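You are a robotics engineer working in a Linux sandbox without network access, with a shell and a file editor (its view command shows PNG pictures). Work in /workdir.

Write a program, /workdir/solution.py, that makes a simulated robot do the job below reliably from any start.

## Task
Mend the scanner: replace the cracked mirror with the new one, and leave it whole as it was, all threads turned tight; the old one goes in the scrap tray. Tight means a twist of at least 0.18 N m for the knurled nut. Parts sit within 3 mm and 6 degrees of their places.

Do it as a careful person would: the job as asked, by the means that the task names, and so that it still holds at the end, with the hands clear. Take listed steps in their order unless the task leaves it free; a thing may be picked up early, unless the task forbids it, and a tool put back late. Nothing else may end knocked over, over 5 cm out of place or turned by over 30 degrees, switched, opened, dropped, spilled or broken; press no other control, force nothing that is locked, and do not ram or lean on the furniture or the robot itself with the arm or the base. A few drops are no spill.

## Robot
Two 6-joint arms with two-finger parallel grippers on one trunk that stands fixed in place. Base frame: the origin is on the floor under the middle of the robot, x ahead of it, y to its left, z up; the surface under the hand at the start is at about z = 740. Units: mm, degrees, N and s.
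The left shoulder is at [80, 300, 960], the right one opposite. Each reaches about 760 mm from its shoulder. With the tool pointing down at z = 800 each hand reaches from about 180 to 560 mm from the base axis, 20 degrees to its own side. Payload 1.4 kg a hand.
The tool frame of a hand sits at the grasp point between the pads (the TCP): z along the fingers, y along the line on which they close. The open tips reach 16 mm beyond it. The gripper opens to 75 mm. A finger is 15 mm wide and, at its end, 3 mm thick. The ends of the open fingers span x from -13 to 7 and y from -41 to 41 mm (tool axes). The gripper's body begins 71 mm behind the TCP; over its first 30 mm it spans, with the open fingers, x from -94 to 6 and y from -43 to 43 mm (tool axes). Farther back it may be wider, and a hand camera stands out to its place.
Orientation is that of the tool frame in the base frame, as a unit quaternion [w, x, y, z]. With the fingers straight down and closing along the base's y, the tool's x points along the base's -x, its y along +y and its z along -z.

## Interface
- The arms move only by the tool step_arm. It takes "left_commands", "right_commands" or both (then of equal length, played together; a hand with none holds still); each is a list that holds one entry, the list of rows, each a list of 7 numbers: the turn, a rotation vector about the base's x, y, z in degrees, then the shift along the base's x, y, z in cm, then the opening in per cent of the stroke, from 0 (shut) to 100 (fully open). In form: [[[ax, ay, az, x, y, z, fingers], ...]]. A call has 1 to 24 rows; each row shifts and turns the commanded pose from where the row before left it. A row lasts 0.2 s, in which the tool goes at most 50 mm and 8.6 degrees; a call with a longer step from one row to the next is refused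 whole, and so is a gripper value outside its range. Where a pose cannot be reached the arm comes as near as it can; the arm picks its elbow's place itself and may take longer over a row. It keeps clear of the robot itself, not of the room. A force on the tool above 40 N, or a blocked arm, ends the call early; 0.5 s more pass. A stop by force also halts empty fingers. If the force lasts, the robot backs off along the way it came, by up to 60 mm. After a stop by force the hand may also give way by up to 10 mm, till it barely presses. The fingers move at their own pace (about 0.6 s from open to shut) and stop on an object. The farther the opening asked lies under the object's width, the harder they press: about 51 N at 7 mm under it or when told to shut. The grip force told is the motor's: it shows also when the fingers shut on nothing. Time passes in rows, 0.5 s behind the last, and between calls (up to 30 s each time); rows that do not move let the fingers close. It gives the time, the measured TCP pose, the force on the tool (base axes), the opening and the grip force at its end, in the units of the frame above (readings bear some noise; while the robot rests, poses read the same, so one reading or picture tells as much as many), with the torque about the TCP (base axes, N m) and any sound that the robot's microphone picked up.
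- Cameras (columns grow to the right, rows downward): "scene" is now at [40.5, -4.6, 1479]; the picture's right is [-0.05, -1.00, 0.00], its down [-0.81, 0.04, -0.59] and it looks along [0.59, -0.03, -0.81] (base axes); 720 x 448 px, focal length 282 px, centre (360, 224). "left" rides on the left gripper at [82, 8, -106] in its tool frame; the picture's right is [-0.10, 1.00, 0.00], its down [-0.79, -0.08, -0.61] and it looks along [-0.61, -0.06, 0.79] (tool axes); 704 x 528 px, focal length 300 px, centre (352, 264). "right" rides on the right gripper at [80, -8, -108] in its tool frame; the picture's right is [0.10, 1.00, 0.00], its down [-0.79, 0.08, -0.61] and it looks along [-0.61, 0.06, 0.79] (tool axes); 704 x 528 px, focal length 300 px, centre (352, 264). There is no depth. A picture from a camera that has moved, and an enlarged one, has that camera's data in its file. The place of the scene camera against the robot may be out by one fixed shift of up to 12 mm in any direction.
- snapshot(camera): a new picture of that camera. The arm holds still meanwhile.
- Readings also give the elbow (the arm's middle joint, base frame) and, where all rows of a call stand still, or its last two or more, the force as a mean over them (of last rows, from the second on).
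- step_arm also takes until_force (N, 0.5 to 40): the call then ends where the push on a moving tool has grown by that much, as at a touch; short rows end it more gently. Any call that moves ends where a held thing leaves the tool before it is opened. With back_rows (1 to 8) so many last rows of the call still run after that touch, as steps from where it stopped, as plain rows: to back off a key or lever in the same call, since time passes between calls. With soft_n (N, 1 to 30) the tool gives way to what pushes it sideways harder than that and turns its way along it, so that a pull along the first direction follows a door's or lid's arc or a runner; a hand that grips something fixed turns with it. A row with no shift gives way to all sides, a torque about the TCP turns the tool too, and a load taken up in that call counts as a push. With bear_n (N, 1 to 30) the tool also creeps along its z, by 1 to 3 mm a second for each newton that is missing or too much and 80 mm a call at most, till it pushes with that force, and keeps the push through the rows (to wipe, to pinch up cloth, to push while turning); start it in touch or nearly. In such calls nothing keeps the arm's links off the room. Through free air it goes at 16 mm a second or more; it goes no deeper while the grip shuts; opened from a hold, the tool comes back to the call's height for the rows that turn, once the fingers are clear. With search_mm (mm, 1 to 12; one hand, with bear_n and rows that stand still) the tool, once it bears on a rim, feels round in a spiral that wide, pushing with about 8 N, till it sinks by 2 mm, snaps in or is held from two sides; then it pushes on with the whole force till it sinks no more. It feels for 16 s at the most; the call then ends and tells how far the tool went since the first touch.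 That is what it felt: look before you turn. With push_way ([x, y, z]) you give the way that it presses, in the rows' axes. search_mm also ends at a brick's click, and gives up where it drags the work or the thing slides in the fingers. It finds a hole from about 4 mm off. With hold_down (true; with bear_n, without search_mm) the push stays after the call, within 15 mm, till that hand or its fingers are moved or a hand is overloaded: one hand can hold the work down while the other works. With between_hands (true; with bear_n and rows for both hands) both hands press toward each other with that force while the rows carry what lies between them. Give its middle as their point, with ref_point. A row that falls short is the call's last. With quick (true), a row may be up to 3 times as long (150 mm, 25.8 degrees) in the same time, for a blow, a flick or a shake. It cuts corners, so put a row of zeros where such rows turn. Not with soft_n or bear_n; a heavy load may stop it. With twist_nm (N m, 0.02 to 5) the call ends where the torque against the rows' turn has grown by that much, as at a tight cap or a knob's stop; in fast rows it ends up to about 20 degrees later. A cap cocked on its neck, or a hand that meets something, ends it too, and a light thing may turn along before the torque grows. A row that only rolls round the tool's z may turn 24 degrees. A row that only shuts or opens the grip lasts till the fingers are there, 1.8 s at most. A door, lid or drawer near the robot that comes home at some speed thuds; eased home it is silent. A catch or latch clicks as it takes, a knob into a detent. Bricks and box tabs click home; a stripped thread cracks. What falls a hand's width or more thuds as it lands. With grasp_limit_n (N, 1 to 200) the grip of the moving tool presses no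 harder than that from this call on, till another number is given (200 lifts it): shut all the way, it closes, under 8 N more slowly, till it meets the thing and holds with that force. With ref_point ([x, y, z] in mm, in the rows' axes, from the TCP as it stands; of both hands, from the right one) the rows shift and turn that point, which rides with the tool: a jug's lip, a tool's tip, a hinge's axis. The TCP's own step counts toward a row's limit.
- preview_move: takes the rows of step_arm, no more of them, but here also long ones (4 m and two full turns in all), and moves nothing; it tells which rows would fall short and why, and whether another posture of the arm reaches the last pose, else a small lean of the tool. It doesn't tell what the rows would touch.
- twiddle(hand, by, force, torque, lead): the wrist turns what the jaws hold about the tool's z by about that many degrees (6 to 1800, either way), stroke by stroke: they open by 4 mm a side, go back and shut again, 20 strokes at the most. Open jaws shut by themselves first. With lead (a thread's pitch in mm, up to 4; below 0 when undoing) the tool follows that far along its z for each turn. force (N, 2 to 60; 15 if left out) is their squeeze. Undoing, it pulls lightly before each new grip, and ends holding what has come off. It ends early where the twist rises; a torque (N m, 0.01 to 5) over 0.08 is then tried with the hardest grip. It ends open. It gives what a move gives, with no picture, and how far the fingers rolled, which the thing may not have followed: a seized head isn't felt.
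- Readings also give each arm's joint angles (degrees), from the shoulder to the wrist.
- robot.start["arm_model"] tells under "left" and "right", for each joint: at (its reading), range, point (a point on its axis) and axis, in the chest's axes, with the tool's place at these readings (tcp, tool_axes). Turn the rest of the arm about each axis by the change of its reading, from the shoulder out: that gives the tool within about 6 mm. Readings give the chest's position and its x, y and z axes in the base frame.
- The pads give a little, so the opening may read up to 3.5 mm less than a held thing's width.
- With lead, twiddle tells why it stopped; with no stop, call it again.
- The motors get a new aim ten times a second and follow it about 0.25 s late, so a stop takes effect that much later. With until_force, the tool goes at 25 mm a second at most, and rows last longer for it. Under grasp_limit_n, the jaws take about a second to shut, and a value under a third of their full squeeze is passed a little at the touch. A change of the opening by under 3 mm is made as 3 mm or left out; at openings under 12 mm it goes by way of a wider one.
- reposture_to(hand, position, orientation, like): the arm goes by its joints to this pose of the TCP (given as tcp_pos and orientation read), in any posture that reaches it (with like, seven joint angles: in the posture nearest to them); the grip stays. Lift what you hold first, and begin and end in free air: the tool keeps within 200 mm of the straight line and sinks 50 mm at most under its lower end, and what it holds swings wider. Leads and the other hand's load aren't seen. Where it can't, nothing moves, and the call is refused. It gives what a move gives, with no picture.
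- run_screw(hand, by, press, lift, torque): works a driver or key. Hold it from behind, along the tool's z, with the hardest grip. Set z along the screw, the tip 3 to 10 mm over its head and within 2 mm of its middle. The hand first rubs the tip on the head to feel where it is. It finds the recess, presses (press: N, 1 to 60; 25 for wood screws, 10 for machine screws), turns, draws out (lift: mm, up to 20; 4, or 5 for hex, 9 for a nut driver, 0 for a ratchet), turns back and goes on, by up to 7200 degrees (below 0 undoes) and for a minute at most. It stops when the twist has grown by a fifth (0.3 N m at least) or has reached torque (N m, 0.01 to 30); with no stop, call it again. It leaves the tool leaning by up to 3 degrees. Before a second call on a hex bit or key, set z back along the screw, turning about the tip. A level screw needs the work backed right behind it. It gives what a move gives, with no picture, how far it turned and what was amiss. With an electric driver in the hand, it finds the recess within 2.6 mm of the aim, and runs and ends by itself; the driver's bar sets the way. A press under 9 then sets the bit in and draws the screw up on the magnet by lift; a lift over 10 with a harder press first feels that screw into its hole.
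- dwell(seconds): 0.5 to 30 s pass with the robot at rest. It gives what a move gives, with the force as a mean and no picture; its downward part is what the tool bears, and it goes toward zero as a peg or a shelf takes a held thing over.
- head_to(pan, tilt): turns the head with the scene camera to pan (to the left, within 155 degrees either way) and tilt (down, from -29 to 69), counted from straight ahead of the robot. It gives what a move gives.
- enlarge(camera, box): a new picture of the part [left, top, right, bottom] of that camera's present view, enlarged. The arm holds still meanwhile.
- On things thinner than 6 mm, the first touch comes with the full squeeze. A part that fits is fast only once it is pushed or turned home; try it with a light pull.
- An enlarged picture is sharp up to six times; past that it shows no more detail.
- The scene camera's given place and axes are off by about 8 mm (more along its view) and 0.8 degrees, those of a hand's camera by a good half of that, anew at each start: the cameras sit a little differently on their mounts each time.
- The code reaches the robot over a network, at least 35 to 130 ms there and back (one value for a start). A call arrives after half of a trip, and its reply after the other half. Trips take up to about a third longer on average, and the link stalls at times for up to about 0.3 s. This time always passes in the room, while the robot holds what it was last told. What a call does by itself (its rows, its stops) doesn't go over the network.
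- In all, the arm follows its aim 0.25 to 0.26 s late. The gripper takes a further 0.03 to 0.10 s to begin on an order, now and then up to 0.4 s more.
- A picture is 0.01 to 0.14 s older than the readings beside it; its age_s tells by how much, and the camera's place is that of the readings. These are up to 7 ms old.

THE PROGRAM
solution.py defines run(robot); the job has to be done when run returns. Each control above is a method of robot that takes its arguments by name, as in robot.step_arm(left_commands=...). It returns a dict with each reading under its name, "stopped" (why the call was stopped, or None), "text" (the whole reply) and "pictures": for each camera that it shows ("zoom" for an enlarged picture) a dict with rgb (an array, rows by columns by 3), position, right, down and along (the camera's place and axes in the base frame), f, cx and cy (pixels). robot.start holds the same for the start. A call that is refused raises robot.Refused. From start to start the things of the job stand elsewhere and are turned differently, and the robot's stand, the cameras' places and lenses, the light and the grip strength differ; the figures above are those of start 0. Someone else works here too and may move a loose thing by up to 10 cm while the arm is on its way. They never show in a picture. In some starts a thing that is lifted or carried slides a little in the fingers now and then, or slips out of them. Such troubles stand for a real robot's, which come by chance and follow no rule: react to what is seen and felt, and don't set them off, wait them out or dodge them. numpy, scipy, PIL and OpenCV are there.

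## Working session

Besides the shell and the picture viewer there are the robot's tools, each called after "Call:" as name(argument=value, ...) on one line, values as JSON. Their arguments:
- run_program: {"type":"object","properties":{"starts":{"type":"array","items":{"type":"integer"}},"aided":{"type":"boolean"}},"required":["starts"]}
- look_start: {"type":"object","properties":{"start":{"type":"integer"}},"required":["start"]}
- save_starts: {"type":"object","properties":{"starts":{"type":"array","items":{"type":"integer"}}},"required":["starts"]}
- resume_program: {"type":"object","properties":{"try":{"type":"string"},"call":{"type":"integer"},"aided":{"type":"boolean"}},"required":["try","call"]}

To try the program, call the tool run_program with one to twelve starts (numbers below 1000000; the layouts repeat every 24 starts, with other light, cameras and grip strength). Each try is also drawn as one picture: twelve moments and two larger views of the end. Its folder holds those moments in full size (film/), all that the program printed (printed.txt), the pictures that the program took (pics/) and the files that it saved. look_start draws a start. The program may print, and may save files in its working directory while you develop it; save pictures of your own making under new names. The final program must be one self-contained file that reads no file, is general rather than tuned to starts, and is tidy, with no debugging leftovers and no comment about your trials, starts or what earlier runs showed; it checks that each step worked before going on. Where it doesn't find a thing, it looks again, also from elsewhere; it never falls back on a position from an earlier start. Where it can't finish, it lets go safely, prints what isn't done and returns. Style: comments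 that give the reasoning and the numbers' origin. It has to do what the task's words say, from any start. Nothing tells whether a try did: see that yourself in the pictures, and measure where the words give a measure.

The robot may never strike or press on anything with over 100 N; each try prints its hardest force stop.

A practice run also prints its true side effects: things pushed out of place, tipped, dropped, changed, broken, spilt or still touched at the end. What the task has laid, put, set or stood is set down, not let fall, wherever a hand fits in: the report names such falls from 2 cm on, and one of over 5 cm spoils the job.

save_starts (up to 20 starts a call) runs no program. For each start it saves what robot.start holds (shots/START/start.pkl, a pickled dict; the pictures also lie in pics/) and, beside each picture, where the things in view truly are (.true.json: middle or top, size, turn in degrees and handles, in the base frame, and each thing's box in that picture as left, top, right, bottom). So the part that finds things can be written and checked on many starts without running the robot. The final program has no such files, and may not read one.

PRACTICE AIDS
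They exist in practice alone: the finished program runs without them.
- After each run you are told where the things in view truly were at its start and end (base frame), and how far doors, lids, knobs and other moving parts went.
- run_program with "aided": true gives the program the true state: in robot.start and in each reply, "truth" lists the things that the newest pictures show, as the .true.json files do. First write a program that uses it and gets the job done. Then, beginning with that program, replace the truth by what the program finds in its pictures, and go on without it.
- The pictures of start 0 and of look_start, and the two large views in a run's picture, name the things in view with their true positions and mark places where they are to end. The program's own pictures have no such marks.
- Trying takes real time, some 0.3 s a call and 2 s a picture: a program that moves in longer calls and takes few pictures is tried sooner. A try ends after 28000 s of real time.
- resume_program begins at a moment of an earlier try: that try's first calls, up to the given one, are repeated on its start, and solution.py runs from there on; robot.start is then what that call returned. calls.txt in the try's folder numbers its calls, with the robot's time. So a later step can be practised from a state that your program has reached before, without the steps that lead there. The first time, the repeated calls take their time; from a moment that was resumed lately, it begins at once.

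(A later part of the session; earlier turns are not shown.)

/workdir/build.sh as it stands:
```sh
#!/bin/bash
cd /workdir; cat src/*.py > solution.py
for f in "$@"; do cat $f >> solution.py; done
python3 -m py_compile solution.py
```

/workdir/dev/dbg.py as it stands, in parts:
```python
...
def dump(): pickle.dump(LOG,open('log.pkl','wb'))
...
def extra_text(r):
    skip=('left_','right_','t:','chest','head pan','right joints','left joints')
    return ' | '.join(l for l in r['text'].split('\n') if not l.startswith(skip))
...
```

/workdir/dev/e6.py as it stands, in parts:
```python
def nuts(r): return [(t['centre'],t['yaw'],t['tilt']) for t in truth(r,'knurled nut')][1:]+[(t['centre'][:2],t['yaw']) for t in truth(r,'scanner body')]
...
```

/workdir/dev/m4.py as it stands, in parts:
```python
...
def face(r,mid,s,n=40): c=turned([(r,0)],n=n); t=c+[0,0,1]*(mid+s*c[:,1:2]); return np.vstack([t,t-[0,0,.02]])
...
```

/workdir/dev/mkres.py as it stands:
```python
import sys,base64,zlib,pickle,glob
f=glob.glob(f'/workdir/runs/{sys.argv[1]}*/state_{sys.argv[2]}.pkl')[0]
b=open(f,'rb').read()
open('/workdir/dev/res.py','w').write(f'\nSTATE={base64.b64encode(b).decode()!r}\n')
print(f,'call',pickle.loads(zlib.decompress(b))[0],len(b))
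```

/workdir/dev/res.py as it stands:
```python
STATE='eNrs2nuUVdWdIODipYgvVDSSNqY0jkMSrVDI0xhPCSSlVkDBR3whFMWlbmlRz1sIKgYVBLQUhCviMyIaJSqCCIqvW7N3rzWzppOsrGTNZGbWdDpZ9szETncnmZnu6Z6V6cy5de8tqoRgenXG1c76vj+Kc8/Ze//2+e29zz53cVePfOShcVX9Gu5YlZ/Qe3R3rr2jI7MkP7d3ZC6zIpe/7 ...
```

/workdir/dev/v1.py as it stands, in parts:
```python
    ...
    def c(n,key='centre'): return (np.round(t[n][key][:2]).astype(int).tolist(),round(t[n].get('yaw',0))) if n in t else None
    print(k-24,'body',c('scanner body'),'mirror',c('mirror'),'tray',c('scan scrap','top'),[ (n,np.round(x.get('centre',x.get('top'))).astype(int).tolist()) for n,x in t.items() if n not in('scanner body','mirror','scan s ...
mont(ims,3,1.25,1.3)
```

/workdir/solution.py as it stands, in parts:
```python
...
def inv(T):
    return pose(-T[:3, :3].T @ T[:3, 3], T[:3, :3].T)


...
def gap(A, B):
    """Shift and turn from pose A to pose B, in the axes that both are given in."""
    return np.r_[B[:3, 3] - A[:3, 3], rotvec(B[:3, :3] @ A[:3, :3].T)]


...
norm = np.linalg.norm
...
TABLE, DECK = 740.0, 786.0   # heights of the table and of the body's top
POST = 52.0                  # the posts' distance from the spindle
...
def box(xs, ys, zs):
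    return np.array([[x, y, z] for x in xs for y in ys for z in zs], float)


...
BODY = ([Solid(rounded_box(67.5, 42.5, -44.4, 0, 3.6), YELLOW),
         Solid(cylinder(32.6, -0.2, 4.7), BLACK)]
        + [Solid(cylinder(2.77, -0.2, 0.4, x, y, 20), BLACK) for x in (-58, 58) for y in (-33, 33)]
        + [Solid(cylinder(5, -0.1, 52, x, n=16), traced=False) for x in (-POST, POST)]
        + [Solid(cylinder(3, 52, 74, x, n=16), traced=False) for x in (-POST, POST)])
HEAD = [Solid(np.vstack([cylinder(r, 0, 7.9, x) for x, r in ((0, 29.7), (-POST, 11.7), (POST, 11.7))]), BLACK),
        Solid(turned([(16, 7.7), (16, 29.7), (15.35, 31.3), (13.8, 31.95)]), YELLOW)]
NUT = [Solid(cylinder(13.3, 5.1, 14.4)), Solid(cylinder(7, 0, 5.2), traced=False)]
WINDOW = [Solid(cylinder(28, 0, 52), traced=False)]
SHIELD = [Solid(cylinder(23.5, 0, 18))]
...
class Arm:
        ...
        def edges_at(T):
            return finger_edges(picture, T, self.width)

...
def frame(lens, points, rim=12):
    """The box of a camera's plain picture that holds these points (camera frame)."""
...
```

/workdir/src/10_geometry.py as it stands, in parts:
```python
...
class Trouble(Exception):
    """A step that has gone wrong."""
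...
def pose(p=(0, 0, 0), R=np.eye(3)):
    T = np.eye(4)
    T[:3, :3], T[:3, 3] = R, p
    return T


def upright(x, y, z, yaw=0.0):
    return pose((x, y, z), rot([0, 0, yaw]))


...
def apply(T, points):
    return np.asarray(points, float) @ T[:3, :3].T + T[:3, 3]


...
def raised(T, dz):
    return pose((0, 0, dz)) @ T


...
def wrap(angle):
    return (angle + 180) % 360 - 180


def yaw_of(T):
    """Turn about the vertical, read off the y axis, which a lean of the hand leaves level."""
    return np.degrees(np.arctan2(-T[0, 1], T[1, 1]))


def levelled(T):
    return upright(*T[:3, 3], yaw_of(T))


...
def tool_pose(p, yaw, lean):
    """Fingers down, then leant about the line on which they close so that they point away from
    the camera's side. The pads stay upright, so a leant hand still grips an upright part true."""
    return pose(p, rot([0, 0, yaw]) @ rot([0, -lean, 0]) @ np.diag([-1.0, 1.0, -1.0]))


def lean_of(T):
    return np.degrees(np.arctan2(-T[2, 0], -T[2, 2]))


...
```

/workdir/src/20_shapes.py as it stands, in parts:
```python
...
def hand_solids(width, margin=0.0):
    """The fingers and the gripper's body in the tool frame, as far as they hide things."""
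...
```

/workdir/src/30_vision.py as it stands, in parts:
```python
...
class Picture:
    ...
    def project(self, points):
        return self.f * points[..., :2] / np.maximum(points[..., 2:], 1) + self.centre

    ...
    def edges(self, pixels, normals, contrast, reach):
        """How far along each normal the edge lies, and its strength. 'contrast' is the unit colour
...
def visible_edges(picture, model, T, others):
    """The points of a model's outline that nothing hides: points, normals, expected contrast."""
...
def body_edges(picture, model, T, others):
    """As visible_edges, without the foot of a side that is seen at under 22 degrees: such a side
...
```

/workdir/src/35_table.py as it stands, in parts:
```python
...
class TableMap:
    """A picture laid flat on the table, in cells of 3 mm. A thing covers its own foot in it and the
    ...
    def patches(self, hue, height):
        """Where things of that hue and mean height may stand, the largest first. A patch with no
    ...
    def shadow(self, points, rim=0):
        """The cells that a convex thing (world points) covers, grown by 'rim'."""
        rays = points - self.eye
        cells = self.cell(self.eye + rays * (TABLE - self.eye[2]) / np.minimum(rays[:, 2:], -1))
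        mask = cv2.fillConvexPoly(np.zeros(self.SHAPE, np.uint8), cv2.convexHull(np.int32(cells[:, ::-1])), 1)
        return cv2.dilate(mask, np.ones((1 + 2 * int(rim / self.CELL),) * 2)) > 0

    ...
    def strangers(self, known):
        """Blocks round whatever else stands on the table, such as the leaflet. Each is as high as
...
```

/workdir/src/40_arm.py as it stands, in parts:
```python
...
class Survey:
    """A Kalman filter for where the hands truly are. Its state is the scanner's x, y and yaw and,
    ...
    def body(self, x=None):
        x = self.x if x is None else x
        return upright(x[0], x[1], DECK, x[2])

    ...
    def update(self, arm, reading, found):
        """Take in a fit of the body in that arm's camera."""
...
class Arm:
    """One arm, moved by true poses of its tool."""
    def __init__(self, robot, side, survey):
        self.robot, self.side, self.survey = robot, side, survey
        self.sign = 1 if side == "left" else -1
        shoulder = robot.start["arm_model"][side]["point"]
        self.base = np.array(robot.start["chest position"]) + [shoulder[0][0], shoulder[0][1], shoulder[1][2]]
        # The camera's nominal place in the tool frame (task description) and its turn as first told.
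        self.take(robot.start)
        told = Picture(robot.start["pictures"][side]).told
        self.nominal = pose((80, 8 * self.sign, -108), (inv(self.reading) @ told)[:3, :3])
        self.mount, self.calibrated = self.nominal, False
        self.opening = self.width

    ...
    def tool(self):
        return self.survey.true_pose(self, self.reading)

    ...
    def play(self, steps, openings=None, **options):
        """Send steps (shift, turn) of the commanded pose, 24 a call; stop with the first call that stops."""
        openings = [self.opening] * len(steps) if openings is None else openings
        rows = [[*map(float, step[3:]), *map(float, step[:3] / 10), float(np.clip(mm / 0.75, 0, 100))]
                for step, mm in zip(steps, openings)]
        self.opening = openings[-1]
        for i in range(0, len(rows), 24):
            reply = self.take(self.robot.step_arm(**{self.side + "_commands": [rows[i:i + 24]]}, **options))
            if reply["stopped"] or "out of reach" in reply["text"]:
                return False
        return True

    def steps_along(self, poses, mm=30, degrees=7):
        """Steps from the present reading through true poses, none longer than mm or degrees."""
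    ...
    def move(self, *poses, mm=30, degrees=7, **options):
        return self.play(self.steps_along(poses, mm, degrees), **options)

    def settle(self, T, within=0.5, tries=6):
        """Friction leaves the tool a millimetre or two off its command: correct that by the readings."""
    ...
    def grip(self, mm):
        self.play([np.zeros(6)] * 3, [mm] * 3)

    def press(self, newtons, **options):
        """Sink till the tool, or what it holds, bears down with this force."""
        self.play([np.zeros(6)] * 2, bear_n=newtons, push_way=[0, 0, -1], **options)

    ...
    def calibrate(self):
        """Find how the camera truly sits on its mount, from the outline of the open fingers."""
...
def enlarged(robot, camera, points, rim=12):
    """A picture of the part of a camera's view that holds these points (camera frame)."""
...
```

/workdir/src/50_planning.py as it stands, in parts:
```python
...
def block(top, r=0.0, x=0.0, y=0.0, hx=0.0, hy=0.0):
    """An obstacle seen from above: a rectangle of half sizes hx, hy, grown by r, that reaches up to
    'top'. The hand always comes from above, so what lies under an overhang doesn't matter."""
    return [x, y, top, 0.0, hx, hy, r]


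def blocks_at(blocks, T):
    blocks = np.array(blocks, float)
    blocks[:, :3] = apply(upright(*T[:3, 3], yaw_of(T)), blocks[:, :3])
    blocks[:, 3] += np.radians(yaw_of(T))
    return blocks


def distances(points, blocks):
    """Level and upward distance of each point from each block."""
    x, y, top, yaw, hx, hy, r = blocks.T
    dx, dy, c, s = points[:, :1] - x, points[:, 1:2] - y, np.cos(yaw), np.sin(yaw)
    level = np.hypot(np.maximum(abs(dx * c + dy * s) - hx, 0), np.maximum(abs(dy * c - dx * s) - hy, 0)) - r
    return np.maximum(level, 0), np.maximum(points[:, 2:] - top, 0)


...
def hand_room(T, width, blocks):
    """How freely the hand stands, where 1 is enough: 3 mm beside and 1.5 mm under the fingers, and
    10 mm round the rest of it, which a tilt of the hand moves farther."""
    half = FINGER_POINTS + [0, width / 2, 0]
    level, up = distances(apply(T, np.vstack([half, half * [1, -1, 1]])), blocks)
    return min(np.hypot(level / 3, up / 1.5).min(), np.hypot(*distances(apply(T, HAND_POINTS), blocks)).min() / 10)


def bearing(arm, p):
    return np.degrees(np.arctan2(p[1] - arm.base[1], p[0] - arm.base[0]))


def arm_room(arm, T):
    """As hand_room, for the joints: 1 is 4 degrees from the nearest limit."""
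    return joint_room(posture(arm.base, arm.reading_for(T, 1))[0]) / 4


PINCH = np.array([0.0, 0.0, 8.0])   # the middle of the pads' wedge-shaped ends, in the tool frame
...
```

```bash
cd /workdir && python3 - <<'EOF'
def sub(f,a,b,n=1):
    s=open(f).read(); assert a in s,(f,a); open(f,'w').write(s.replace(a,b,n))
f='src/50_planning.py'
s=open(f).read()
s=s[:s.index('PINCH = ')]
s+='''PINCH = np.array([-1.5, 0.0, 8.0])   # the middle of the pads' wedge-shaped ends, in the tool frame
LEANS = range(10, 46, 5)             # a leant hand reaches farther; past 45 its camera meets the table
YAWS = range(0, 360, 10)
PLAY = 12.0                          # how much wider than a part the fingers open to pass it
SAFE = 886.0                         # over the scanner's top (870), wherever it may have been moved to


def pinching(p, yaw, lean):
    """The tool pose that has the pads' ends at p."""
    return tool_pose(p, yaw, lean) @ pose(-PINCH)


def over(T, hang):
    """T raised till what hangs that far below it is at the safe height."""
    return raised(T, max(0, SAFE + hang - T[2, 3]))


def grip_merits(arms, part, T, blocks):
    """How well each arm holds a part at T, by lean and by the hand's yaw against the part's: over
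    0 where there is room enough, and best with a slight lean and an unrolled wrist."""
    p = apply(T, (0, 0, part.pinch))
    merits = np.full((len(arms), len(LEANS), len(YAWS)), -9.0)
    for (i, arm), (j, lean), (k, yaw) in product(*map(enumerate, (arms, LEANS, YAWS))):
        roll = abs(wrap(yaw_of(T) + yaw - bearing(arm, p)))
        if roll < 115 and norm(p[:2] - arm.base[:2]) < 700:
            G = pinching(p, yaw_of(T) + yaw, lean)
            room = min(arm_room(arm, G), arm_room(arm, over(G, part.pinch + 8)))
            if room > 0:
                room = min(room, hand_room(G, part.width + PLAY, blocks), 1.6)
            merits[i, j, k] = room - 1 + (room >= 1) * (0.5 - abs(lean - 15) / 120 - roll / 600)
    return merits


def common_grip(here, there, turns):
    """The best grip that serves at both ends, for a goal that may be turned by any of 'turns'.
    The lean is the same at both, so the part stays upright. Gives merit, arm, lean, yaw, turn."""
    both = np.array([np.minimum(here, np.roll(there, -turn // 10, 2)) for turn in turns])
    n, i, j, k = np.unravel_index(both.argmax(), both.shape)
    return both.max(), i, LEANS[j], YAWS[k], turns[n]


def widest_sweep(arm, p, width, blocks):
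    """The lean and the ends of the longest stroke with which a hand can turn a nut pinched at p."""
    best = (0, 0, 0, 0)
    for lean in LEANS:
        first = None
        for yaw in bearing(arm, p) + np.arange(-100, 101, 10):
            G = pinching(p, yaw, lean)
            if min(arm_room(arm, G), arm_room(arm, over(G, 20))) < 1 or hand_room(G, width, blocks) < 1:
                first = None
                continue
            first = yaw if first is None else first
            best = max(best, ((yaw - first) * (1 - abs(lean - 15) / 100), lean, first, yaw))
    return best[1:]


def crossing(arm, start, goal, height, extra_lean):
    """Poses from over 'start' to over 'goal', swung round the arm's base no lower than 'height'.
    The hand's yaw is counted from the arm's bearing, so the wrist never rolls through its stop."""
    ends = []
    for T in (start, goal):
        turn = bearing(arm, T[:3, 3])
        ends.append([turn, norm(T[:2, 3] - arm.base[:2]), max(T[2, 3], height), wrap(yaw_of(T) - turn), lean_of(T)])
    first, last = np.array(ends)
    n = 1 + int(max(norm(goal[:2, 3] - start[:2, 3]) / 30, abs(last - first)[3:].max() / 7.5))
    poses = [raised(start, first[2] - start[2, 3])]
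    for s in np.arange(1, n) / n:
        turn, reach, z, yaw, lean = first + (last - first) * s
        x, y = arm.base[:2] + reach * np.array([np.cos(np.radians(turn)), np.sin(np.radians(turn))])
        poses.append(tool_pose((x, y, z), turn + yaw, lean + extra_lean * np.sin(np.pi * s)))
    return poses + [raised(goal, last[2] - goal[2, 3])]


def route(arm, goal, blocks, hang):
    """The lowest free crossing to over 'goal' that keeps the fingers or their load at a safe height."""
    for height, extra_lean in product(np.arange(SAFE + hang, 1010, 15), (0, 12, 24)):
        poses = crossing(arm, arm.tool, goal, height, extra_lean)
        if all(arm_room(arm, T) > 0 and hand_room(T, arm.opening, blocks) > 1 for T in poses[1:-1]):
            return poses
    raise Trouble(f"the {arm.side} hand finds no free way")
'''
open(f,'w').write(s)
EOF
cat > src/60_bench.py <<'EOF'


# ---------------------------------------------------------------- the things, and keeping track of them

class Part:
    """A loose thing. T is its pose in the frame of what it is on: "table" (the world), "scanner"
    or an arm. It is held 'pinch' above its foot, where it is 'width' across; on its way into its
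    seat it meets the first guide 'guide' above it. 'turns' are the yaws at which it looks alike."""

    def __init__(self, name, model, blocks, turns=YAWS, width=0.0, pinch=0.0, seat=(0, 0, 0), guide=0.0):
        self.name, self.model, self.blocks, self.turns = name, model, blocks, turns
        self.width, self.pinch, self.seat, self.guide = width, pinch, pose(seat), guide
        self.on, self.T = "scanner", self.seat
        self.points = np.vstack([solid.points for solid in model])
        self.height, self.radius = self.points[:, 2].max(), norm(self.points[:, :2], axis=1).max()

    def surroundings(self, rim):
        r = self.radius + rim
        return box((-r, r), (-r, r), (-3, self.height + 3))

    def yaws_to_search(self):
        """Yaws that turn its outline by a few millimetres each, up to where it looks alike again."""
        return {1: range(0, 360, 30), 2: range(0, 180, 10)}.get(len(self.turns), (0,))


BODY_BLOCKS = ([block(0, hx=67.5, hy=42.5), block(4.7, 32.6), block(18, 4)]
               + [block(top, r, x) for top, r in ((52, 5), (74, 3)) for x in (-POST, POST)])
FOUND = 0.62   # share of an outline that a picture must bear out; true fits have over 0.7, false ones under 0.5


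class Bench:
    """What is known of the table, and the ways of looking at it."""

    def __init__(self, robot):
        self.robot, self.survey = robot, Survey()
        self.arms = [Arm(robot, side, self.survey) for side in ("right", "left")]
        self.busy = None   # the arm that is over the table; the other waits aside
        self.nuts = [Part("nut", NUT, [block(14.4, 13.3)], YAWS, 26.6, 12, (x, 0, 60), 14) for x in (POST, -POST)]
        self.head = Part("laser head", HEAD, [block(8, 29.7), block(8, 21, hx=26), block(8, 11.7, hx=POST),
                                              block(32, 16)], (0, 180), 32, 20, (0, 0, 52), 22)
        self.window = Part("window", WINDOW, [block(52, 28)], YAWS, 56, 36, guide=48)
        self.shield = Part("light shield", SHIELD, [block(18, 23.5)], YAWS, 47, 16, guide=48)
        self.old, self.new = (Part(name, MIRROR, [block(3, 19.5), block(48, 15)], (0,), 30, 16, guide=18)
                              for name in ("cracked mirror", "new mirror"))
        walls = [block(30, 1.5, x, hy=54) for x in (-64, 64)] + [block(30, 1.5, y=y, hx=64) for y in (-54, 54)]
        self.tray = Part("scrap tray", TRAY, walls, (0, 180))
        self.parts = []    # those that have been found
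        self.strangers, self.map = np.zeros((0, 7)), None

    def place(self, part):
        if part.on == "table":
            return part.T
        return (self.survey.body() if part.on == "scanner" else part.on.tool) @ part.T

    def load(self, arm):
        return next((part for part in self.parts if part.on is arm), None)

    def blocks(self, without=None, floor=TABLE):
        standing = [part for part in self.parts if part is not without and part.on not in self.arms]
        return np.vstack([block(floor, 5000), self.strangers, blocks_at(BODY_BLOCKS, self.survey.body())]
                         + [blocks_at(part.blocks, self.place(part)) for part in standing])

    def scenery(self, arm, parts, body=True):
        """The solids that may hide a thing from that arm's camera, with their poses in its frame."""
        things = [(part.model, self.place(part)) for part in parts] + [(hand_solids(arm.width, 1.5), arm.tool)]
        things += [(BODY, self.survey.body())] * body
        to_camera = inv(arm.camera)
        return [(solid, to_camera @ T) for model, T in things for solid in model]

    # ---- moving about

    def hang(self, arm):
        """How far the fingers or their load reach below the tool."""
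        part = self.load(arm)
        return 18.0 if part is None else max(18.0, arm.tool[2, 3] - apply(self.place(part), part.points)[:, 2].min())

    def go(self, arm, *poses, **options):
        if not arm.move(*poses, **options):
            raise Trouble(f"the {arm.side} hand was stopped: {arm.reply['stopped'] or 'out of reach'}")

    def travel(self, arm, goal):
        """Straight up, and across to over 'goal'."""
        poses = route(arm, goal, self.blocks(), self.hang(arm))
        if poses[0][2, 3] - arm.tool[2, 3] > 5:
            self.go(arm, poses[0], mm=20)
        self.go(arm, *poses[1:], over(goal, self.hang(arm)), mm=35, degrees=8)

    def stand_aside(self, arm):
        """Beside the trunk, where the arm hides nothing from the head and meets no other arm."""
        way = 65 * arm.sign
        self.travel(arm, tool_pose([*apply(upright(*arm.base, way), (260, 0, 0))[:2], 990], way, 0))

    def viewpoints(self, arm, p, turns=(0, 45, -45, 85, -85)):
        """Travel to poses that point the fingers at p from different sides, yielding at each."""
        blocks = self.blocks()
        for turn in turns:
            for back, lean in product(range(130, 340, 30), (15, 25, 35, 45)):
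                T = tool_pose(p, bearing(arm, p) + turn, lean) @ pose((0, 0, -back))
                if T[2, 3] > SAFE + self.hang(arm) and arm_room(arm, T) > 1 and hand_room(T, 75, blocks) > 3:
                    self.travel(arm, T)
                    yield
                    break

    def employ(self, arm):
        """Hand the table over to that arm. On its first turn it finds its camera's mount and then
        the errors of its joints, by looking at the scanner from three sides."""
        if self.busy not in (None, arm):
            self.stand_aside(self.busy)
        self.busy = arm
        if arm.views < 3:
            arm.opening = 75
            for _ in self.viewpoints(arm, apply(self.survey.body(), (0, 0, 14)), (0, 45, -45, 20, 85, -85, -20)):
                if (arm.calibrated or arm.calibrate()) and self.sight_body(arm, arm.views == 0):
                    arm.views += 1
                if arm.views == 3:
                    return
            raise Trouble(f"the {arm.side} hand doesn't see the scanner")

    # ---- looking

    def overview(self):
        """Find the scanner, the tray and the new mirror by their colours in the head's picture."""
        for arm in self.arms:
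            self.stand_aside(arm)
        self.parts = self.nuts + [self.head, self.window, self.shield, self.old]
        for pan in (-10, -35, 15):
            self.robot.head_to(pan=pan, tilt=53)
            told = Picture(self.robot.snapshot(camera="scene")["pictures"]["scene"]).told
            picture = enlarged(self.robot, "scene", apply(inv(told), box((250, 760), (-680, 420), (TABLE,))))
            seen = self.spot_body(TableMap(picture, told), told)
            if seen is not None:
                break
        else:
            raise Trouble("the scanner is nowhere to be seen")
        self.survey.x[:3] = [*seen[:2, 3], yaw_of(seen)]
        self.chart(TableMap(picture, told), [(self.stack(), seen)])
        self.employ(max(self.arms, key=self.fitness))
        # The hand has now measured the scanner too, which puts the head's picture right.
        self.map = TableMap(picture, self.survey.body() @ inv(seen) @ told)
        self.chart(self.map, [(self.stack(), self.survey.body())])
        for part, hue, height in ((self.tray, "red", 10), (self.new, "blue", 15)):
            self.discover(part, hue, height)

    def stack(self):
        """Points of the whole scanner, in its own frame."""
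        return np.vstack([solid.points for solid in BODY] + [apply(part.seat, part.points) for part in self.nuts + [self.head]])

    def chart(self, table, things):
        known = [table.shadow(apply(T, points), 15) for points, T in things]
        for hue, part, height in (("red", self.tray, 10), ("blue", self.new, 15)):
            known += [table.shadow(part.surroundings(0) + [*xy, TABLE], 15) for xy in table.patches(hue, height)[:1]]
        self.strangers = table.strangers(np.any(known, 0))

    def spot_body(self, table, told):
        for xy in table.patches("yellow", 45):
            guess = inv(told) @ upright(*xy, DECK)
            picture = enlarged(self.robot, "scene", apply(guess, box((-100, 100), (-100, 100), (-50, 90))))
            found = search(picture, self.body_outline(picture, []), guess, [10] * 3 + [1, 1, 10], 49,
                           range(0, 180, 10), (-15, 0, 15))
            if found.share > 0.5:
                return levelled(told @ found.T)
        return None

    def discover(self, part, hue, height):
        """Go and see the patches of a part's hue: those in the head's picture, then any that the
        hand's camera shows from round the scanner."""
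        def confirmed(table):
            for xy in table.patches(hue, height):
                part.on, part.T = "table", upright(*xy, TABLE)
                if self.find(self.busy, part, True):
                    self.parts.append(part)
                    return True
            return False

        if confirmed(self.map):
            return
        for offset in ((120, 0), (60, -180), (60, 200), (-80, 0)):
            for _ in self.viewpoints(self.busy, self.survey.body()[:3, 3] + [*offset, 0], (60, -60)):
                if confirmed(TableMap(self.busy.picture(), self.busy.camera)):
                    return
        raise Trouble(f"the {part.name} is nowhere to be seen")

    def fitness(self, arm):
        """The shorter of the strokes with which that arm can turn the two nuts."""
        return min(high - low for _, low, high in (self.sweep(arm, nut) for nut in self.nuts))

    def sweep(self, arm, nut):
        p = apply(self.survey.body() @ nut.seat, (0, 0, nut.pinch))
        return widest_sweep(arm, p, nut.width + PLAY, self.blocks(nut))

    def body_outline(self, picture, others):
        seated = [(solid, part.T) for part in self.parts if part.on == "scanner" for solid in part.model]
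        return lambda T: body_edges(picture, BODY, T, others + [(solid, T @ seat) for solid, seat in seated])

    def sight_body(self, arm, lost=False):
        """Measure the scanner from where the hand is. If it isn't where it was, search the whole view."""
        def attempt(points, spread, reach, **ranges):
            picture = arm.picture(points)
            others = self.scenery(arm, [part for part in self.parts if part.on is arm], False)
            found = search(picture, self.body_outline(picture, others), inv(arm.camera) @ self.survey.body(),
                           spread, reach, **ranges)
            if found.share < FOUND - 0.1 * (points is None) or found.count < 30:
                return False
            self.survey.update(arm, arm.reading, found)
            return True

        def close():
            points = apply(inv(arm.tool) @ self.survey.body(), box((-77, 77), (-52, 52), (-46, 20)))
            return attempt(points, [5] * 3 + [2] * 3, 8)

        if not lost and close():
            return True
        return attempt(None, [20] * 3 + [5] * 3, 110, turns=range(-40, 41, 10), lifts=(-15, 0, 15)) and close()

    def sight(self, arm, part, lost=False):
        """Measure a part that stands on the table, from where the hand is. Whoever moves it, moves
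        it by 100 mm at most."""
        rest = [other for other in self.parts if other is not part]

        def vacant(T):
            p = (arm.camera @ T)[:2, 3]
            return all(norm(p - self.place(other)[:2, 3]) > 22 for other in rest if other.on == "table")

        def attempt(reach, turns):
            picture = arm.picture(apply(inv(arm.tool) @ part.T, part.surroundings(reach)))
            others = self.scenery(arm, rest)
            found = search(picture, lambda T: visible_edges(picture, part.model, T, others), inv(arm.camera) @ part.T,
                           [4, 4, 2, 0.3, 0.3, 10], reach, turns, allowed=vacant)
            if found.share < FOUND or found.count < 25:
                return False
            part.T = levelled(arm.camera @ found.T)
            return True

        if not lost and attempt(10, (0,)):
            return True
        return attempt(120, part.yaws_to_search()) and attempt(10, part.yaws_to_search())

    def find(self, arm, part, lost=False):
        """Look at a part on the table, or at the scanner for a part on it, from one side after another."""
        for _ in self.viewpoints(arm, apply(self.place(part), (0, 0, part.height / 2))):
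            if self.sight(arm, part, lost) if part.on == "table" else self.sight_body(arm):
                return True
        return False

    def sight_seated(self, arm, part, spread, turns=(0,), lifts=(0,)):
        """The pose of a part on the scanner in the scanner's frame, or None. To be called right
        after sight_body, so that the errors of the arm cancel."""
        picture = arm.picture(apply(inv(arm.tool) @ self.place(part), part.surroundings(8)))
        others = self.scenery(arm, [other for other in self.parts if other is not part])
        found = search(picture, lambda T: visible_edges(picture, part.model, T, others),
                       inv(arm.camera) @ self.place(part), spread, 3, turns, lifts)
        return inv(self.survey.body()) @ arm.camera @ found.T if found.share > FOUND and found.count > 20 else None

    def sight_held(self, arm, part):
        """Measure how a part sits between the pads. It can slide along them and tip about the line
        on which they close, but hardly otherwise."""
        if abs(arm.width - part.width + 1) > 3:
            raise Trouble(f"the {part.name} isn't in the fingers")
        up = part.T[:3, 2] * [1, 0, 1] / norm(part.T[:3, 2] * [1, 0, 1])
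        pads = pose(PINCH, np.c_[np.cross([0, 1, 0], up), [0, 1, 0], up])
        inner = inv(pads) @ part.T
        picture = arm.picture(apply(part.T, part.surroundings(10)))
        others = self.scenery(arm, [], False)

        def attempt(*ranges):
            return search(picture, lambda T: visible_edges(picture, part.model, T @ inner, others),
                          inv(arm.mount) @ pads, [2, 0.7, 2, 0.7, 1.5, 3], *ranges, axis=1)

        found, slid = attempt(2), attempt(12, range(-18, 19, 3))
        if slid.merit > found.merit + 0.05:
            found = slid
        if found.share < FOUND - 0.1:
            raise Trouble(f"the {part.name} isn't seen in the fingers")
        part.T = arm.mount @ found.T @ inner
EOF
cat > src/70_job.py <<'EOF'


# ---------------------------------------------------------------- the job

SQUEEZE = 5.5     # an opening this far under a part's width grips it with 35 N
THREAD = 6.0      # a nut runs this far on its stud, at 1 mm a turn, and then rests on the thread's start
TIGHT = 0.27      # the twist asked of the stop: half as much again as the task's 0.18 N m


class Job(Bench):

    # ---- choosing grips and places

    def merits(self, part, T):
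        return grip_merits(self.arms, part, T, self.blocks(part, min(TABLE, T[2, 3])))

    def preferred(self, merits):
        """A change of arms takes long, so the busy one is kept while it has room enough."""
        return merits * np.where(merits > 0, [[[1 if arm is self.busy else 0.3]] for arm in self.arms], 1)

    def spots(self, part, *near):
        """Free places on the table for a part, the handiest first. The room round them is for the
        fingers; the new mirror gets more, since a hand may have to lean far to take it."""
        cells = np.argwhere(self.map.room()[::5, ::5] > part.radius + 25) * 5
        points = self.map.place(cells)
        keep = distances(points, self.blocks(part)[1:])[0].min(1) > part.radius + 45
        for other, room in ((self.new, 110), (self.tray, 100)):
            if other is not part and other.on == "table":
                keep &= norm(points - other.T[:3, 3], axis=1) > part.radius + room
        points = points[keep]
        reach = np.array([norm((points - arm.base)[:, :2], axis=1) for arm in self.arms])
        cost = 0
        for T in near:
            i = self.arms.index(self.busy) if len(near) == 1 else np.argmin([norm(T[:3, 3] - a.base) for a in self.arms])
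            cost = cost + norm(points - T[:3, 3], axis=1) + 5 * np.maximum(abs(reach[i] - 360) - 70, 0)
        while np.isfinite(cost).any():
            p = points[cost.argmin()]
            cost[norm(points - p, axis=1) < 40] = np.inf
            yield upright(*p)

    def plan(self, part, goal, turns):
        """Arm, lean, the hand's yaw against the part's, and the pose at which to put the part down:
        the goal, or else a place on the table from which a new grip, or the other arm, reaches it.
        With no goal, any free place will do. The last value tells whether that ends the move."""
        start = self.place(part)
        here = self.preferred(self.merits(part, start))
        enough = min(0, here.max() - 0.01)   # where it stands, a tight grip is better than none
        if enough < -0.7:
            raise Trouble(f"no hand can get at the {part.name}")
        here = np.where(here > enough, np.maximum(here, 0.01), here)
        if goal is not None:
            there = self.merits(part, goal)
            merit, i, lean, yaw, turn = common_grip(here, there, turns)
            if merit > 0:
                return self.arms[i], lean, yaw, goal @ upright(0, 0, 0, turn), True
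        for _, spot in zip(range(12), self.spots(part, *[start] + [goal] * (goal is not None))):
            between, options = self.merits(part, spot), []
            for turn in YAWS:
                merit, i, lean, yaw, _ = common_grip(here, between, (turn,))
                if goal is not None:
                    merit = min(merit, common_grip(np.roll(between, -turn // 10, 2), there, turns)[0])
                options.append((merit, i, lean, yaw, turn))
            merit, i, lean, yaw, turn = max(options)
            if merit > 0:
                return self.arms[i], lean, yaw, spot @ upright(0, 0, 0, turn), goal is None
        raise Trouble(f"no way is found to move the {part.name}")

    # ---- taking and putting

    def descend(self, arm, G, heights, mm=10):
        """Down in stages, each of which also takes out what friction has left of the last."""
        for height in heights:
            self.go(arm, raised(G, height), mm=mm, until_force=22 if mm <= 4 else None)

    def grip_pose(self, part, lean, yaw):
        T = self.place(part)
        return pinching(apply(T, (0, 0, part.pinch)), yaw_of(T) + yaw, lean)

    def pick(self, arm, part, lean, yaw):
        """Take a part that has just been looked at, and lift it clear of its guides."""
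        planned, clear = self.place(part), part.height - part.pinch + 22
        arm.opening = part.width + PLAY
        self.travel(arm, self.grip_pose(part, lean, yaw))
        if part.on == "scanner" and not self.sight_body(arm):
            raise Trouble("the scanner isn't seen")
        self.expect(part, planned)
        self.descend(arm, self.grip_pose(part, lean, yaw), [clear], 20)
        if not (self.sight(arm, part) if part.on == "table" else self.sight_body(arm)):
            raise Trouble(f"the {part.name} isn't seen")
        self.expect(part, planned)
        G = self.grip_pose(part, lean, yaw)
        arm.settle(raised(G, clear), 0.8, 3)
        self.descend(arm, G, [6, 0], 8)
        arm.settle(G, 0.7, 3)
        arm.grip(part.width - SQUEEZE)
        self.lift(arm, part, G)

    def expect(self, part, planned):
        if norm(gap(planned, self.place(part))[[0, 1, 5]]) > 12:
            raise Trouble(f"the {part.name} has been moved")

    def lift(self, arm, part, G):
        if abs(arm.width - part.width + 1) > 3:
            raise Trouble(f"the fingers have missed the {part.name}")
        rise = part.guide + 10 if part.on == "scanner" else 15
        part.T, part.on = inv(G) @ self.place(part), arm
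        for height in (6, *np.arange(rise, 12, -15)[::-1]):
            self.go(arm, raised(G, height), mm=5)
        self.sight_held(arm, part)

    def release(self, arm, part, on):
        """Let go where the part is, and draw the hand up clear of it."""
        T = levelled(self.place(part))
        part.on, part.T = on, T if on == "table" else inv(self.survey.body()) @ T
        arm.grip(part.width + PLAY)
        self.go(arm, raised(arm.tool, part.height - part.pinch + 22), mm=10)

    def set_down(self, arm, part, T):
        self.travel(arm, T @ inv(part.T))
        self.sight_held(arm, part)
        self.descend(arm, T @ inv(part.T), [12], 15)
        arm.press(3)
        if abs(self.place(part)[2, 3] - T[2, 3]) > 8:
            raise Trouble(f"the {part.name} meets something over the table")
        self.release(arm, part, "table")
        if not self.sight(arm, part):
            raise Trouble(f"the {part.name} isn't standing where it was put")

    def insert(self, arm, part, seat, rest=0.0):
        """Lower a held part till it is 'rest' above its seat (a pose in the scanner's frame). It and
        the scanner are measured from the same place, so the errors of arm and camera cancel."""
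        def goal():
            return self.survey.body() @ seat @ inv(part.T)

        def height():
            return arm.tool[2, 3] - goal()[2, 3] - rest

        planned = self.survey.body()
        self.travel(arm, goal())
        for attempt in range(4):
            for _ in range(2):
                self.sight_held(arm, part)
                if not self.sight_body(arm):
                    raise Trouble("the scanner isn't seen")
                if norm(gap(planned, self.survey.body())[[0, 1, 5]]) > 12:
                    raise Trouble("the scanner has been moved")
                self.descend(arm, goal(), [part.guide + 12], 12)
            arm.settle(raised(goal(), part.guide + 12), 0.5, 3)
            self.descend(arm, goal(), [part.guide + 7, part.guide + 3], 5)
            arm.press(4)
            for _ in range(2):
                if height() > 2:
                    arm.press(8, search_mm=3)
            if height() <= 2:
                return
            self.go(arm, raised(goal(), part.guide + 12), mm=5)
        raise Trouble(f"the {part.name} won't go into its seat")

    def bring(self, part, goal=None):
        """Move a part to "tray", to its "seat", or with no goal to any free place on the table."""
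        for _ in range(6):
            if not self.find(self.busy, part):
                raise Trouble(f"the {part.name} is lost")
            T = {None: None, "tray": raised(self.tray.T, 4), "seat": self.survey.body() @ part.seat}[goal]
            arm, lean, yaw, T, last = self.plan(part, T, part.turns if goal == "seat" else YAWS)
            if arm is not self.busy:
                self.employ(arm)
                continue
            seat = inv(self.survey.body()) @ T
            self.pick(arm, part, lean, yaw)
            if last and goal == "seat":
                self.insert(arm, part, seat, THREAD * (part in self.nuts))
                self.release(arm, part, "scanner")
                part.T = raised(seat, THREAD * (part in self.nuts))
            else:
                self.set_down(arm, part, T)
            if last:
                return
        raise Trouble(f"the {part.name} can't be brought to its place")

    # ---- the nuts

    def nut_pose(self, nut, lean, yaw):
        return pinching(apply(self.place(nut), (0, 0, nut.pinch)), yaw, lean)

    def reach_nut(self, nut, loosen):
        """Set the open fingers round a nut. Gives the arm, its lean and the ends of a stroke."""
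        self.employ(max(self.arms, key=lambda arm: np.diff(self.sweep(arm, nut)[1:]) * (1 + (arm is self.busy))))
        arm = self.busy
        if not self.find(arm, nut):
            raise Trouble("the scanner is lost")
        lean, low, high = self.sweep(arm, nut)
        if high - low < 20:
            raise Trouble("no hand can turn the nut")
        first, last = (low, high) if loosen else (high, low)
        planned, arm.opening = self.place(nut), nut.width + PLAY
        self.travel(arm, self.nut_pose(nut, lean, first))
        if not self.sight_body(arm):
            raise Trouble("the scanner isn't seen")
        self.expect(nut, planned)
        arm.settle(raised(self.nut_pose(nut, lean, first), 24), 0.8, 4)
        self.descend(arm, self.nut_pose(nut, lean, first), [0], 8)
        return arm, lean, first, last

    def swing(self, arm, nut, lean, last, opening, step, **options):
        """Set the fingers' opening, then turn the hand about the nut to the yaw 'last'."""
        middle = bearing(arm, arm.tool[:3, 3])
        first = middle + wrap(yaw_of(arm.tool) - middle)
        yaws = np.linspace(first, last, 1 + int(np.ceil(abs(last - first) / step)))[1:]
        steps = [np.zeros(6)] * 2 + arm.steps_along([self.nut_pose(nut, lean, yaw) for yaw in yaws], 100, 25)
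        done = arm.play(steps, [opening] * len(steps), quick=True, **options)
        return done, abs(middle + wrap(yaw_of(arm.tool) - middle) - first)

    def rise_of(self, arm, nut):
        """Look how far a nut stands above its seat. That also keeps the strokes true to the stud."""
        if not self.sight_body(arm):
            raise Trouble("the scanner isn't seen")
        T = self.sight_seated(arm, nut, [0.3, 0.3, 3, 0.3, 0.3, 0.1], lifts=(-3, 0, 3))
        return None if T is None else T[2, 3] - nut.seat[2, 3]

    def unscrew(self, nut):
        arm, lean, first, last = self.reach_nut(nut, True)
        turns = 0.0
        for stroke in range(int(12 * 360 / abs(last - first))):
            arm.settle(self.nut_pose(nut, lean, first), 0.8, 2)
            _, angle = self.swing(arm, nut, lean, last, nut.width - (7.5 if stroke == 0 else 4.5), 16)
            turns += angle / 360
            nut.T = raised(nut.seat, min(turns, THREAD))
            self.swing(arm, nut, lean, first, nut.width + PLAY, 23)
            if stroke % 3 == 0 or turns > THREAD + 0.7:
                rise = self.rise_of(arm, nut)
                if rise is not None and rise < min(turns, THREAD) - 1.5:   # the fingers have slipped on it
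                    turns = max(rise, 0)
                if turns > THREAD + 0.7:
                    return self.go(arm, raised(arm.tool, 24), mm=10)
        raise Trouble("a nut won't come off")

    def screw(self, nut):
        arm, lean, first, last = self.reach_nut(nut, False)
        turns = 0.0
        for stroke in range(int(12 * 360 / abs(last - first))):
            arm.settle(self.nut_pose(nut, lean, first), 0.8, 2)
            free, angle = self.swing(arm, nut, lean, last, nut.width - 2.5, 16, twist_nm=0.15)
            turns += angle / 360
            nut.T = raised(nut.seat, max(THREAD - turns, 0))
            self.swing(arm, nut, lean, first, nut.width + PLAY, 23)
            if stroke % 3 == 2 or not free or turns > THREAD + 1.5:
                rise = self.rise_of(arm, nut)
                if rise is not None and rise > max(THREAD - turns, 0) + 1.5:
                    turns = max(THREAD - rise, 0)
                elif turns > THREAD - 1.5 and not free or turns > THREAD + 1.5:
                    break
        else:
            raise Trouble("a nut won't run down")
        nut.T = nut.seat
        for _ in range(20):
            arm.settle(self.nut_pose(nut, lean, first), 0.6, 3)
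            arm.grip(0)
            free, _ = self.swing(arm, nut, lean, max(first - 30, last), 0, 2, twist_nm=TIGHT)
            twist = arm.torque[2]
            self.swing(arm, nut, lean, first, nut.width + PLAY, 8)
            self.rise_of(arm, nut)
            if not free:
                print(f"nut tight: the twist read {twist:.2f} N m")
                return self.go(arm, raised(arm.tool, 24), mm=10)
        raise Trouble("a nut won't tighten")

    # ---- all of it

    def note_facing(self):
        """The body looks alike from both sides; the cracked mirror shows which way the new one must face."""
        for _ in self.viewpoints(self.busy, self.survey.body()[:3, 3]):
            T = self.sight_seated(self.busy, self.old, [1, 1, 1, 0.3, 0.3, 10], range(0, 360, 30)) \
                if self.sight_body(self.busy) else None
            if T is not None:
                square = 90 * round(yaw_of(T) / 90)
                self.old.T = self.new.seat = upright(0, 0, 0, square if abs(yaw_of(T) - square) < 10 else yaw_of(T))
                return
        raise Trouble("the cracked mirror isn't seen")

    def steps(self):
        stack = [self.head, self.window, self.shield]
        steps = [("find the things", self.overview)]
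        for nut in self.nuts:
            steps += [("undo a nut", self.unscrew, nut), ("take the nut off", self.bring, nut)]
        steps += [(f"take the {part.name} off", self.bring, part) for part in stack]
        steps += [("see which way the mirror faces", self.note_facing),
                  ("put the cracked mirror in the scrap tray", self.bring, self.old, "tray")]
        steps += [(f"fit the {part.name}", self.bring, part, "seat") for part in [self.new] + stack[::-1]]
        for nut in self.nuts[::-1]:
            steps += [("put a nut on", self.bring, nut, "seat"), ("turn the nut tight", self.screw, nut)]
        return steps
EOF
cat > src/90_run.py <<'EOF'


def run(robot):
    job = Job(robot)
    steps = job.steps()
    try:
        while steps:
            _, action, *arguments = steps[0]
            action(*arguments)
            steps.pop(0)
    except Trouble as trouble:
        print(f"Stopped: {trouble}. Not done: {'; '.join(step[0] for step in steps)}.")
    job.stand_aside(job.busy)
EOF
python3 - <<'EOF'
def sub(f,a,b,n=1):
    s=open(f).read(); assert a in s,(f,a); open(f,'w').write(s.replace(a,b,n))
f='/workdir/src/40_arm.py'
sub(f,"self.mount, self.calibrated = self.nominal, False","self.mount, self.calibrated, self.views = self.nominal, False, 0")
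sub(f,'''        self.opening = openings[-1]
''','''        self.opening = openings[-1]
        options = {name: value for name, value in options.items() if value is not None}
''')
EOF
cat > dev/trace.py <<'EOF'

# ======== DEV TRACE (not part of the final program)
import pickle, time, base64, zlib, io, traceback
np.set_printoptions(precision=1, suppress=True, linewidth=220)
LOG=[]; OUT=open('trace.txt','w'); JOB=[None]; LAST={}
def tr(*a): print(*a,file=OUT,flush=True)
class Proxy:
    def __init__(s,robot,start=None,n=0):
        s._r=robot; s.start=start or robot.start; s.n=n; s.Refused=robot.Refused; s.t=0; s.truth={}
    def __getattr__(s,name):
        f=getattr(s._r,name)
        def g(**kw):
            s.n+=1; r=f(**kw); s.t=r.get('t',s.t)
            if r.get('truth'): s.truth=r['truth']
            x=' | '.join(l for l in r['text'].split('\n') if not l.startswith(('left_','right_','t:','chest','head pan','stopped','truth')) and l.strip()) if name=='step_arm' else ''
            if r.get('stopped') or x: tr('      ! call',s.n,'t',s.t,(r.get('stopped') or '')[:110],'|',x[:260])
            return r
        return g
class _P(pickle.Pickler):
    def persistent_id(s,o):
        if isinstance(o,Proxy): return 'robot'
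        if isinstance(o,type) and globals().get(o.__name__) is o and o.__module__==Proxy.__module__: return 'cls:'+o.__name__
        return None
def checkpoint(job,k):
    r=job.robot; st={k:v for k,v in r.start.items() if k!='pictures'}
    st['pictures']={c:dict(p,rgb=np.zeros_like(p['rgb'])) for c,p in r.start['pictures'].items()}
    b=io.BytesIO(); _P(b,2).dump((k,job))
    open(f'state_{k}.pkl','wb').write(zlib.compress(pickle.dumps((r.n,st,b.getvalue())),9))
def restore(robot,blob):
    n,st,b=pickle.loads(zlib.decompress(base64.b64decode(blob))); r=Proxy(robot,st,n)
    class U(pickle.Unpickler):
        def persistent_load(s,i): return r if i=='robot' else globals()[i[4:]]
    return U(io.BytesIO(b)).load()
_pi=Picture.__init__
def _init(self,d): _pi(self,d); self.raw=np.asarray(d['rgb'])
Picture.__init__=_init
_search=search; COUNT=[0]
def search(picture,edges_at,expected,spread,reach,*a,**k):
    t0=time.process_time(); f=_search(picture,edges_at,expected,spread,reach,*a,**k); COUNT[0]+=1
    tr('      fit#%d reach %d n %d share %.2f'%(COUNT[0],reach,f.count,f.share),gap(np.eye(4),inv(expected)@f.T),'%.1fs'%(time.process_time()-t0))
    im=np.ascontiguousarray(picture.raw[...,::-1]); pts,n,c=edges_at(f.T)
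    if len(pts):
        uv=picture.project(pts); off,st=picture.edges(uv,n,c,3)
        for u,g in zip(uv,(abs(off)<1.5)&(st>2.5)): cv2.circle(im,tuple(np.round(u*16).astype(int)),16,(0,255,0) if g else (0,0,255),-1,cv2.LINE_AA,4)
    cv2.imwrite('fit_%04d.jpg'%COUNT[0],im,[cv2.IMWRITE_JPEG_QUALITY,80])
    return f
def brief(x):
    if isinstance(x,Part): return x.name
    if isinstance(x,Arm): return x.side
    if isinstance(x,np.ndarray) and x.shape==(4,4): return '[%.1f %.1f %.1f y%.0f]'%(*x[:3,3],yaw_of(x))
    if isinstance(x,(tuple,list)): return '('+' '.join(brief(v) for v in x[:6])+')'
    if isinstance(x,float): return '%.1f'%x
    return str(x)[:20]
DEPTH=[0]
def traced(cls,name,after=None):
    f=getattr(cls,name)
    def g(self,*a,**k):
        r=JOB[0].robot; pad=' '*DEPTH[0]
        if not after: tr(pad+'>',name,*map(brief,a),'call',r.n,'t',r.t)
        DEPTH[0]+=1
        try: out=f(self,*a,**k)
        finally: DEPTH[0]-=1
        if after or out is not None: tr(pad+'<',name,*map(brief,a),k or '','=',brief(out),after(self,*a) if after else '')
        return out
    setattr(cls,name,g)
def _arm(a,*_):
    j=JOB[0]; p=j.load(a); s='F%s Tz %.2f w %.1f'%(a.force,a.torque[2],a.width)
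    if p: s+=' part-in-body %s'%(gap(p.seat,inv(j.survey.body())@j.place(p)))
    return s
def _true(j,name):
    return [(np.round(t['centre']).tolist(),t['yaw'],t.get('tilt')) for t in j.robot.truth if t['name'].endswith(name.split()[-1]) and 'centre' in t]
for n in 'employ pick set_down insert lift release unscrew screw reach_nut plan discover find travel'.split(): traced(Job,n)
traced(Job,'sight_body',lambda j,*a:j.survey.x[:3]); traced(Job,'sight',lambda j,a,p,*_:brief(p.T)+str(_true(j,p.name)))
traced(Job,'sight_held',lambda j,a,p:_arm(a)); traced(Job,'sight_seated',lambda *a:''); traced(Job,'swing',lambda j,a,*_:_arm(a)); traced(Arm,'press',_arm); traced(Arm,'grip',_arm)
traced(Arm,'calibrate',lambda a:gap(a.nominal,a.mount))
_steps=Job.steps; FIRST=[0]; STOP=99
def steps(self):
    def wrap_step(k,name,action):
        def g(*a):
            if k>=STOP: raise SystemExit
            if k>FIRST[0]: checkpoint(self,k)
            tr('=== step',k,name,'call',self.robot.n,'t',self.robot.t); return action(*a)
        return g
    return [(s[0],wrap_step(k,s[0],s[1]),*s[2:]) for k,s in enumerate(_steps(self))][FIRST[0]:]
Job.steps=steps
_run=run; _Job=Job
def run(robot):
    global Job
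    if 'STATE' in globals(): FIRST[0],job=restore(robot,STATE)
    else: job=_Job(Proxy(robot))
    JOB[0]=job
    class Same(_Job):
        def __new__(c,r): return job
    import types
    try: types.FunctionType(_run.__code__,dict(globals(),Job=lambda r:job))(job.robot)
    except SystemExit: print('stopped at step',STOP)
    except Exception: tr(traceback.format_exc()); print(traceback.format_exc()[-600:])
    print('calls',job.robot.n,'t',job.robot.t)
EOF
echo "STOP=3" > /tmp/stop.py; ./build.sh dev/trace.py /tmp/stop.py
```

```text
(no output)
```

Call:
run_program(starts=[33], aided=true)

```text
start 33: the program ran to its end; ended at 194 s after 95 calls; force stops 0; side effects: scan nut is still touched; picture: runs/015_start33/film.png
truly, at the start (base frame, mm): scanner body middle [382.0, -205.0, 800.0], turned -58.0 degrees; mirror middle [575.0, -216.0, 764.0], turned 86.0 degrees; light shield middle [382.0, -205.0, 795.0], turned -58.0 degrees; scanner window middle [382.0, -205.0, 812.0], turned -58.0 degrees; laser head middle [382.0, -205.0, 854.0], turned -58.0 degrees; knurled nut middle [355.0, -160.0, 854.0], turned -58.0 degrees; knurled nut middle [410.0, -249.0, 854.0], turned -58.0 degrees; cracked mirror middle [382.0, -205.0, 810.0], turned -58.0 degrees; scan scrap top [478.0, -15.0, 744.0], turned -112.0 degrees; scrap tray middle [478.0, -15.0, 755.0], turned -112.0 degrees
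truly, at the end (base frame, mm): scanner body middle [382.0, -205.0, 800.0], turned -58.0 degrees; mirror middle [575.0, -216.0, 764.0], turned 86.0 degrees; light shield middle [382.0, -205.0, 795.0], turned -58.0 degrees; scanner window middle [382.0, -205.0, 812.0], turned -58.0 degrees; laser head middle [382.0, -205.0, 854.0], turned -58.0 degrees; knurled nut middle [162.0, -541.0, 979.0], turned -145.0 degrees; knurled nut middle [410.0, -249.0, 854.0], turned -58.0 degrees; scan scrap top [478.0, -15.0, 744.0], turned -112.0 degrees
Stopped: the nut meets something over the table. Not done: take the nut off; undo a nut; take the nut off; take the laser head off; take the window off; take the light shield off; see which way the mirror faces; put the cracked mirror in the scrap tray; fit the new mirror; fit the light shield; fit the window; fit the laser head; put a nut on; turn the nut tight; put a nut on; turn the nut tight.
calls 95 t 193.8
```

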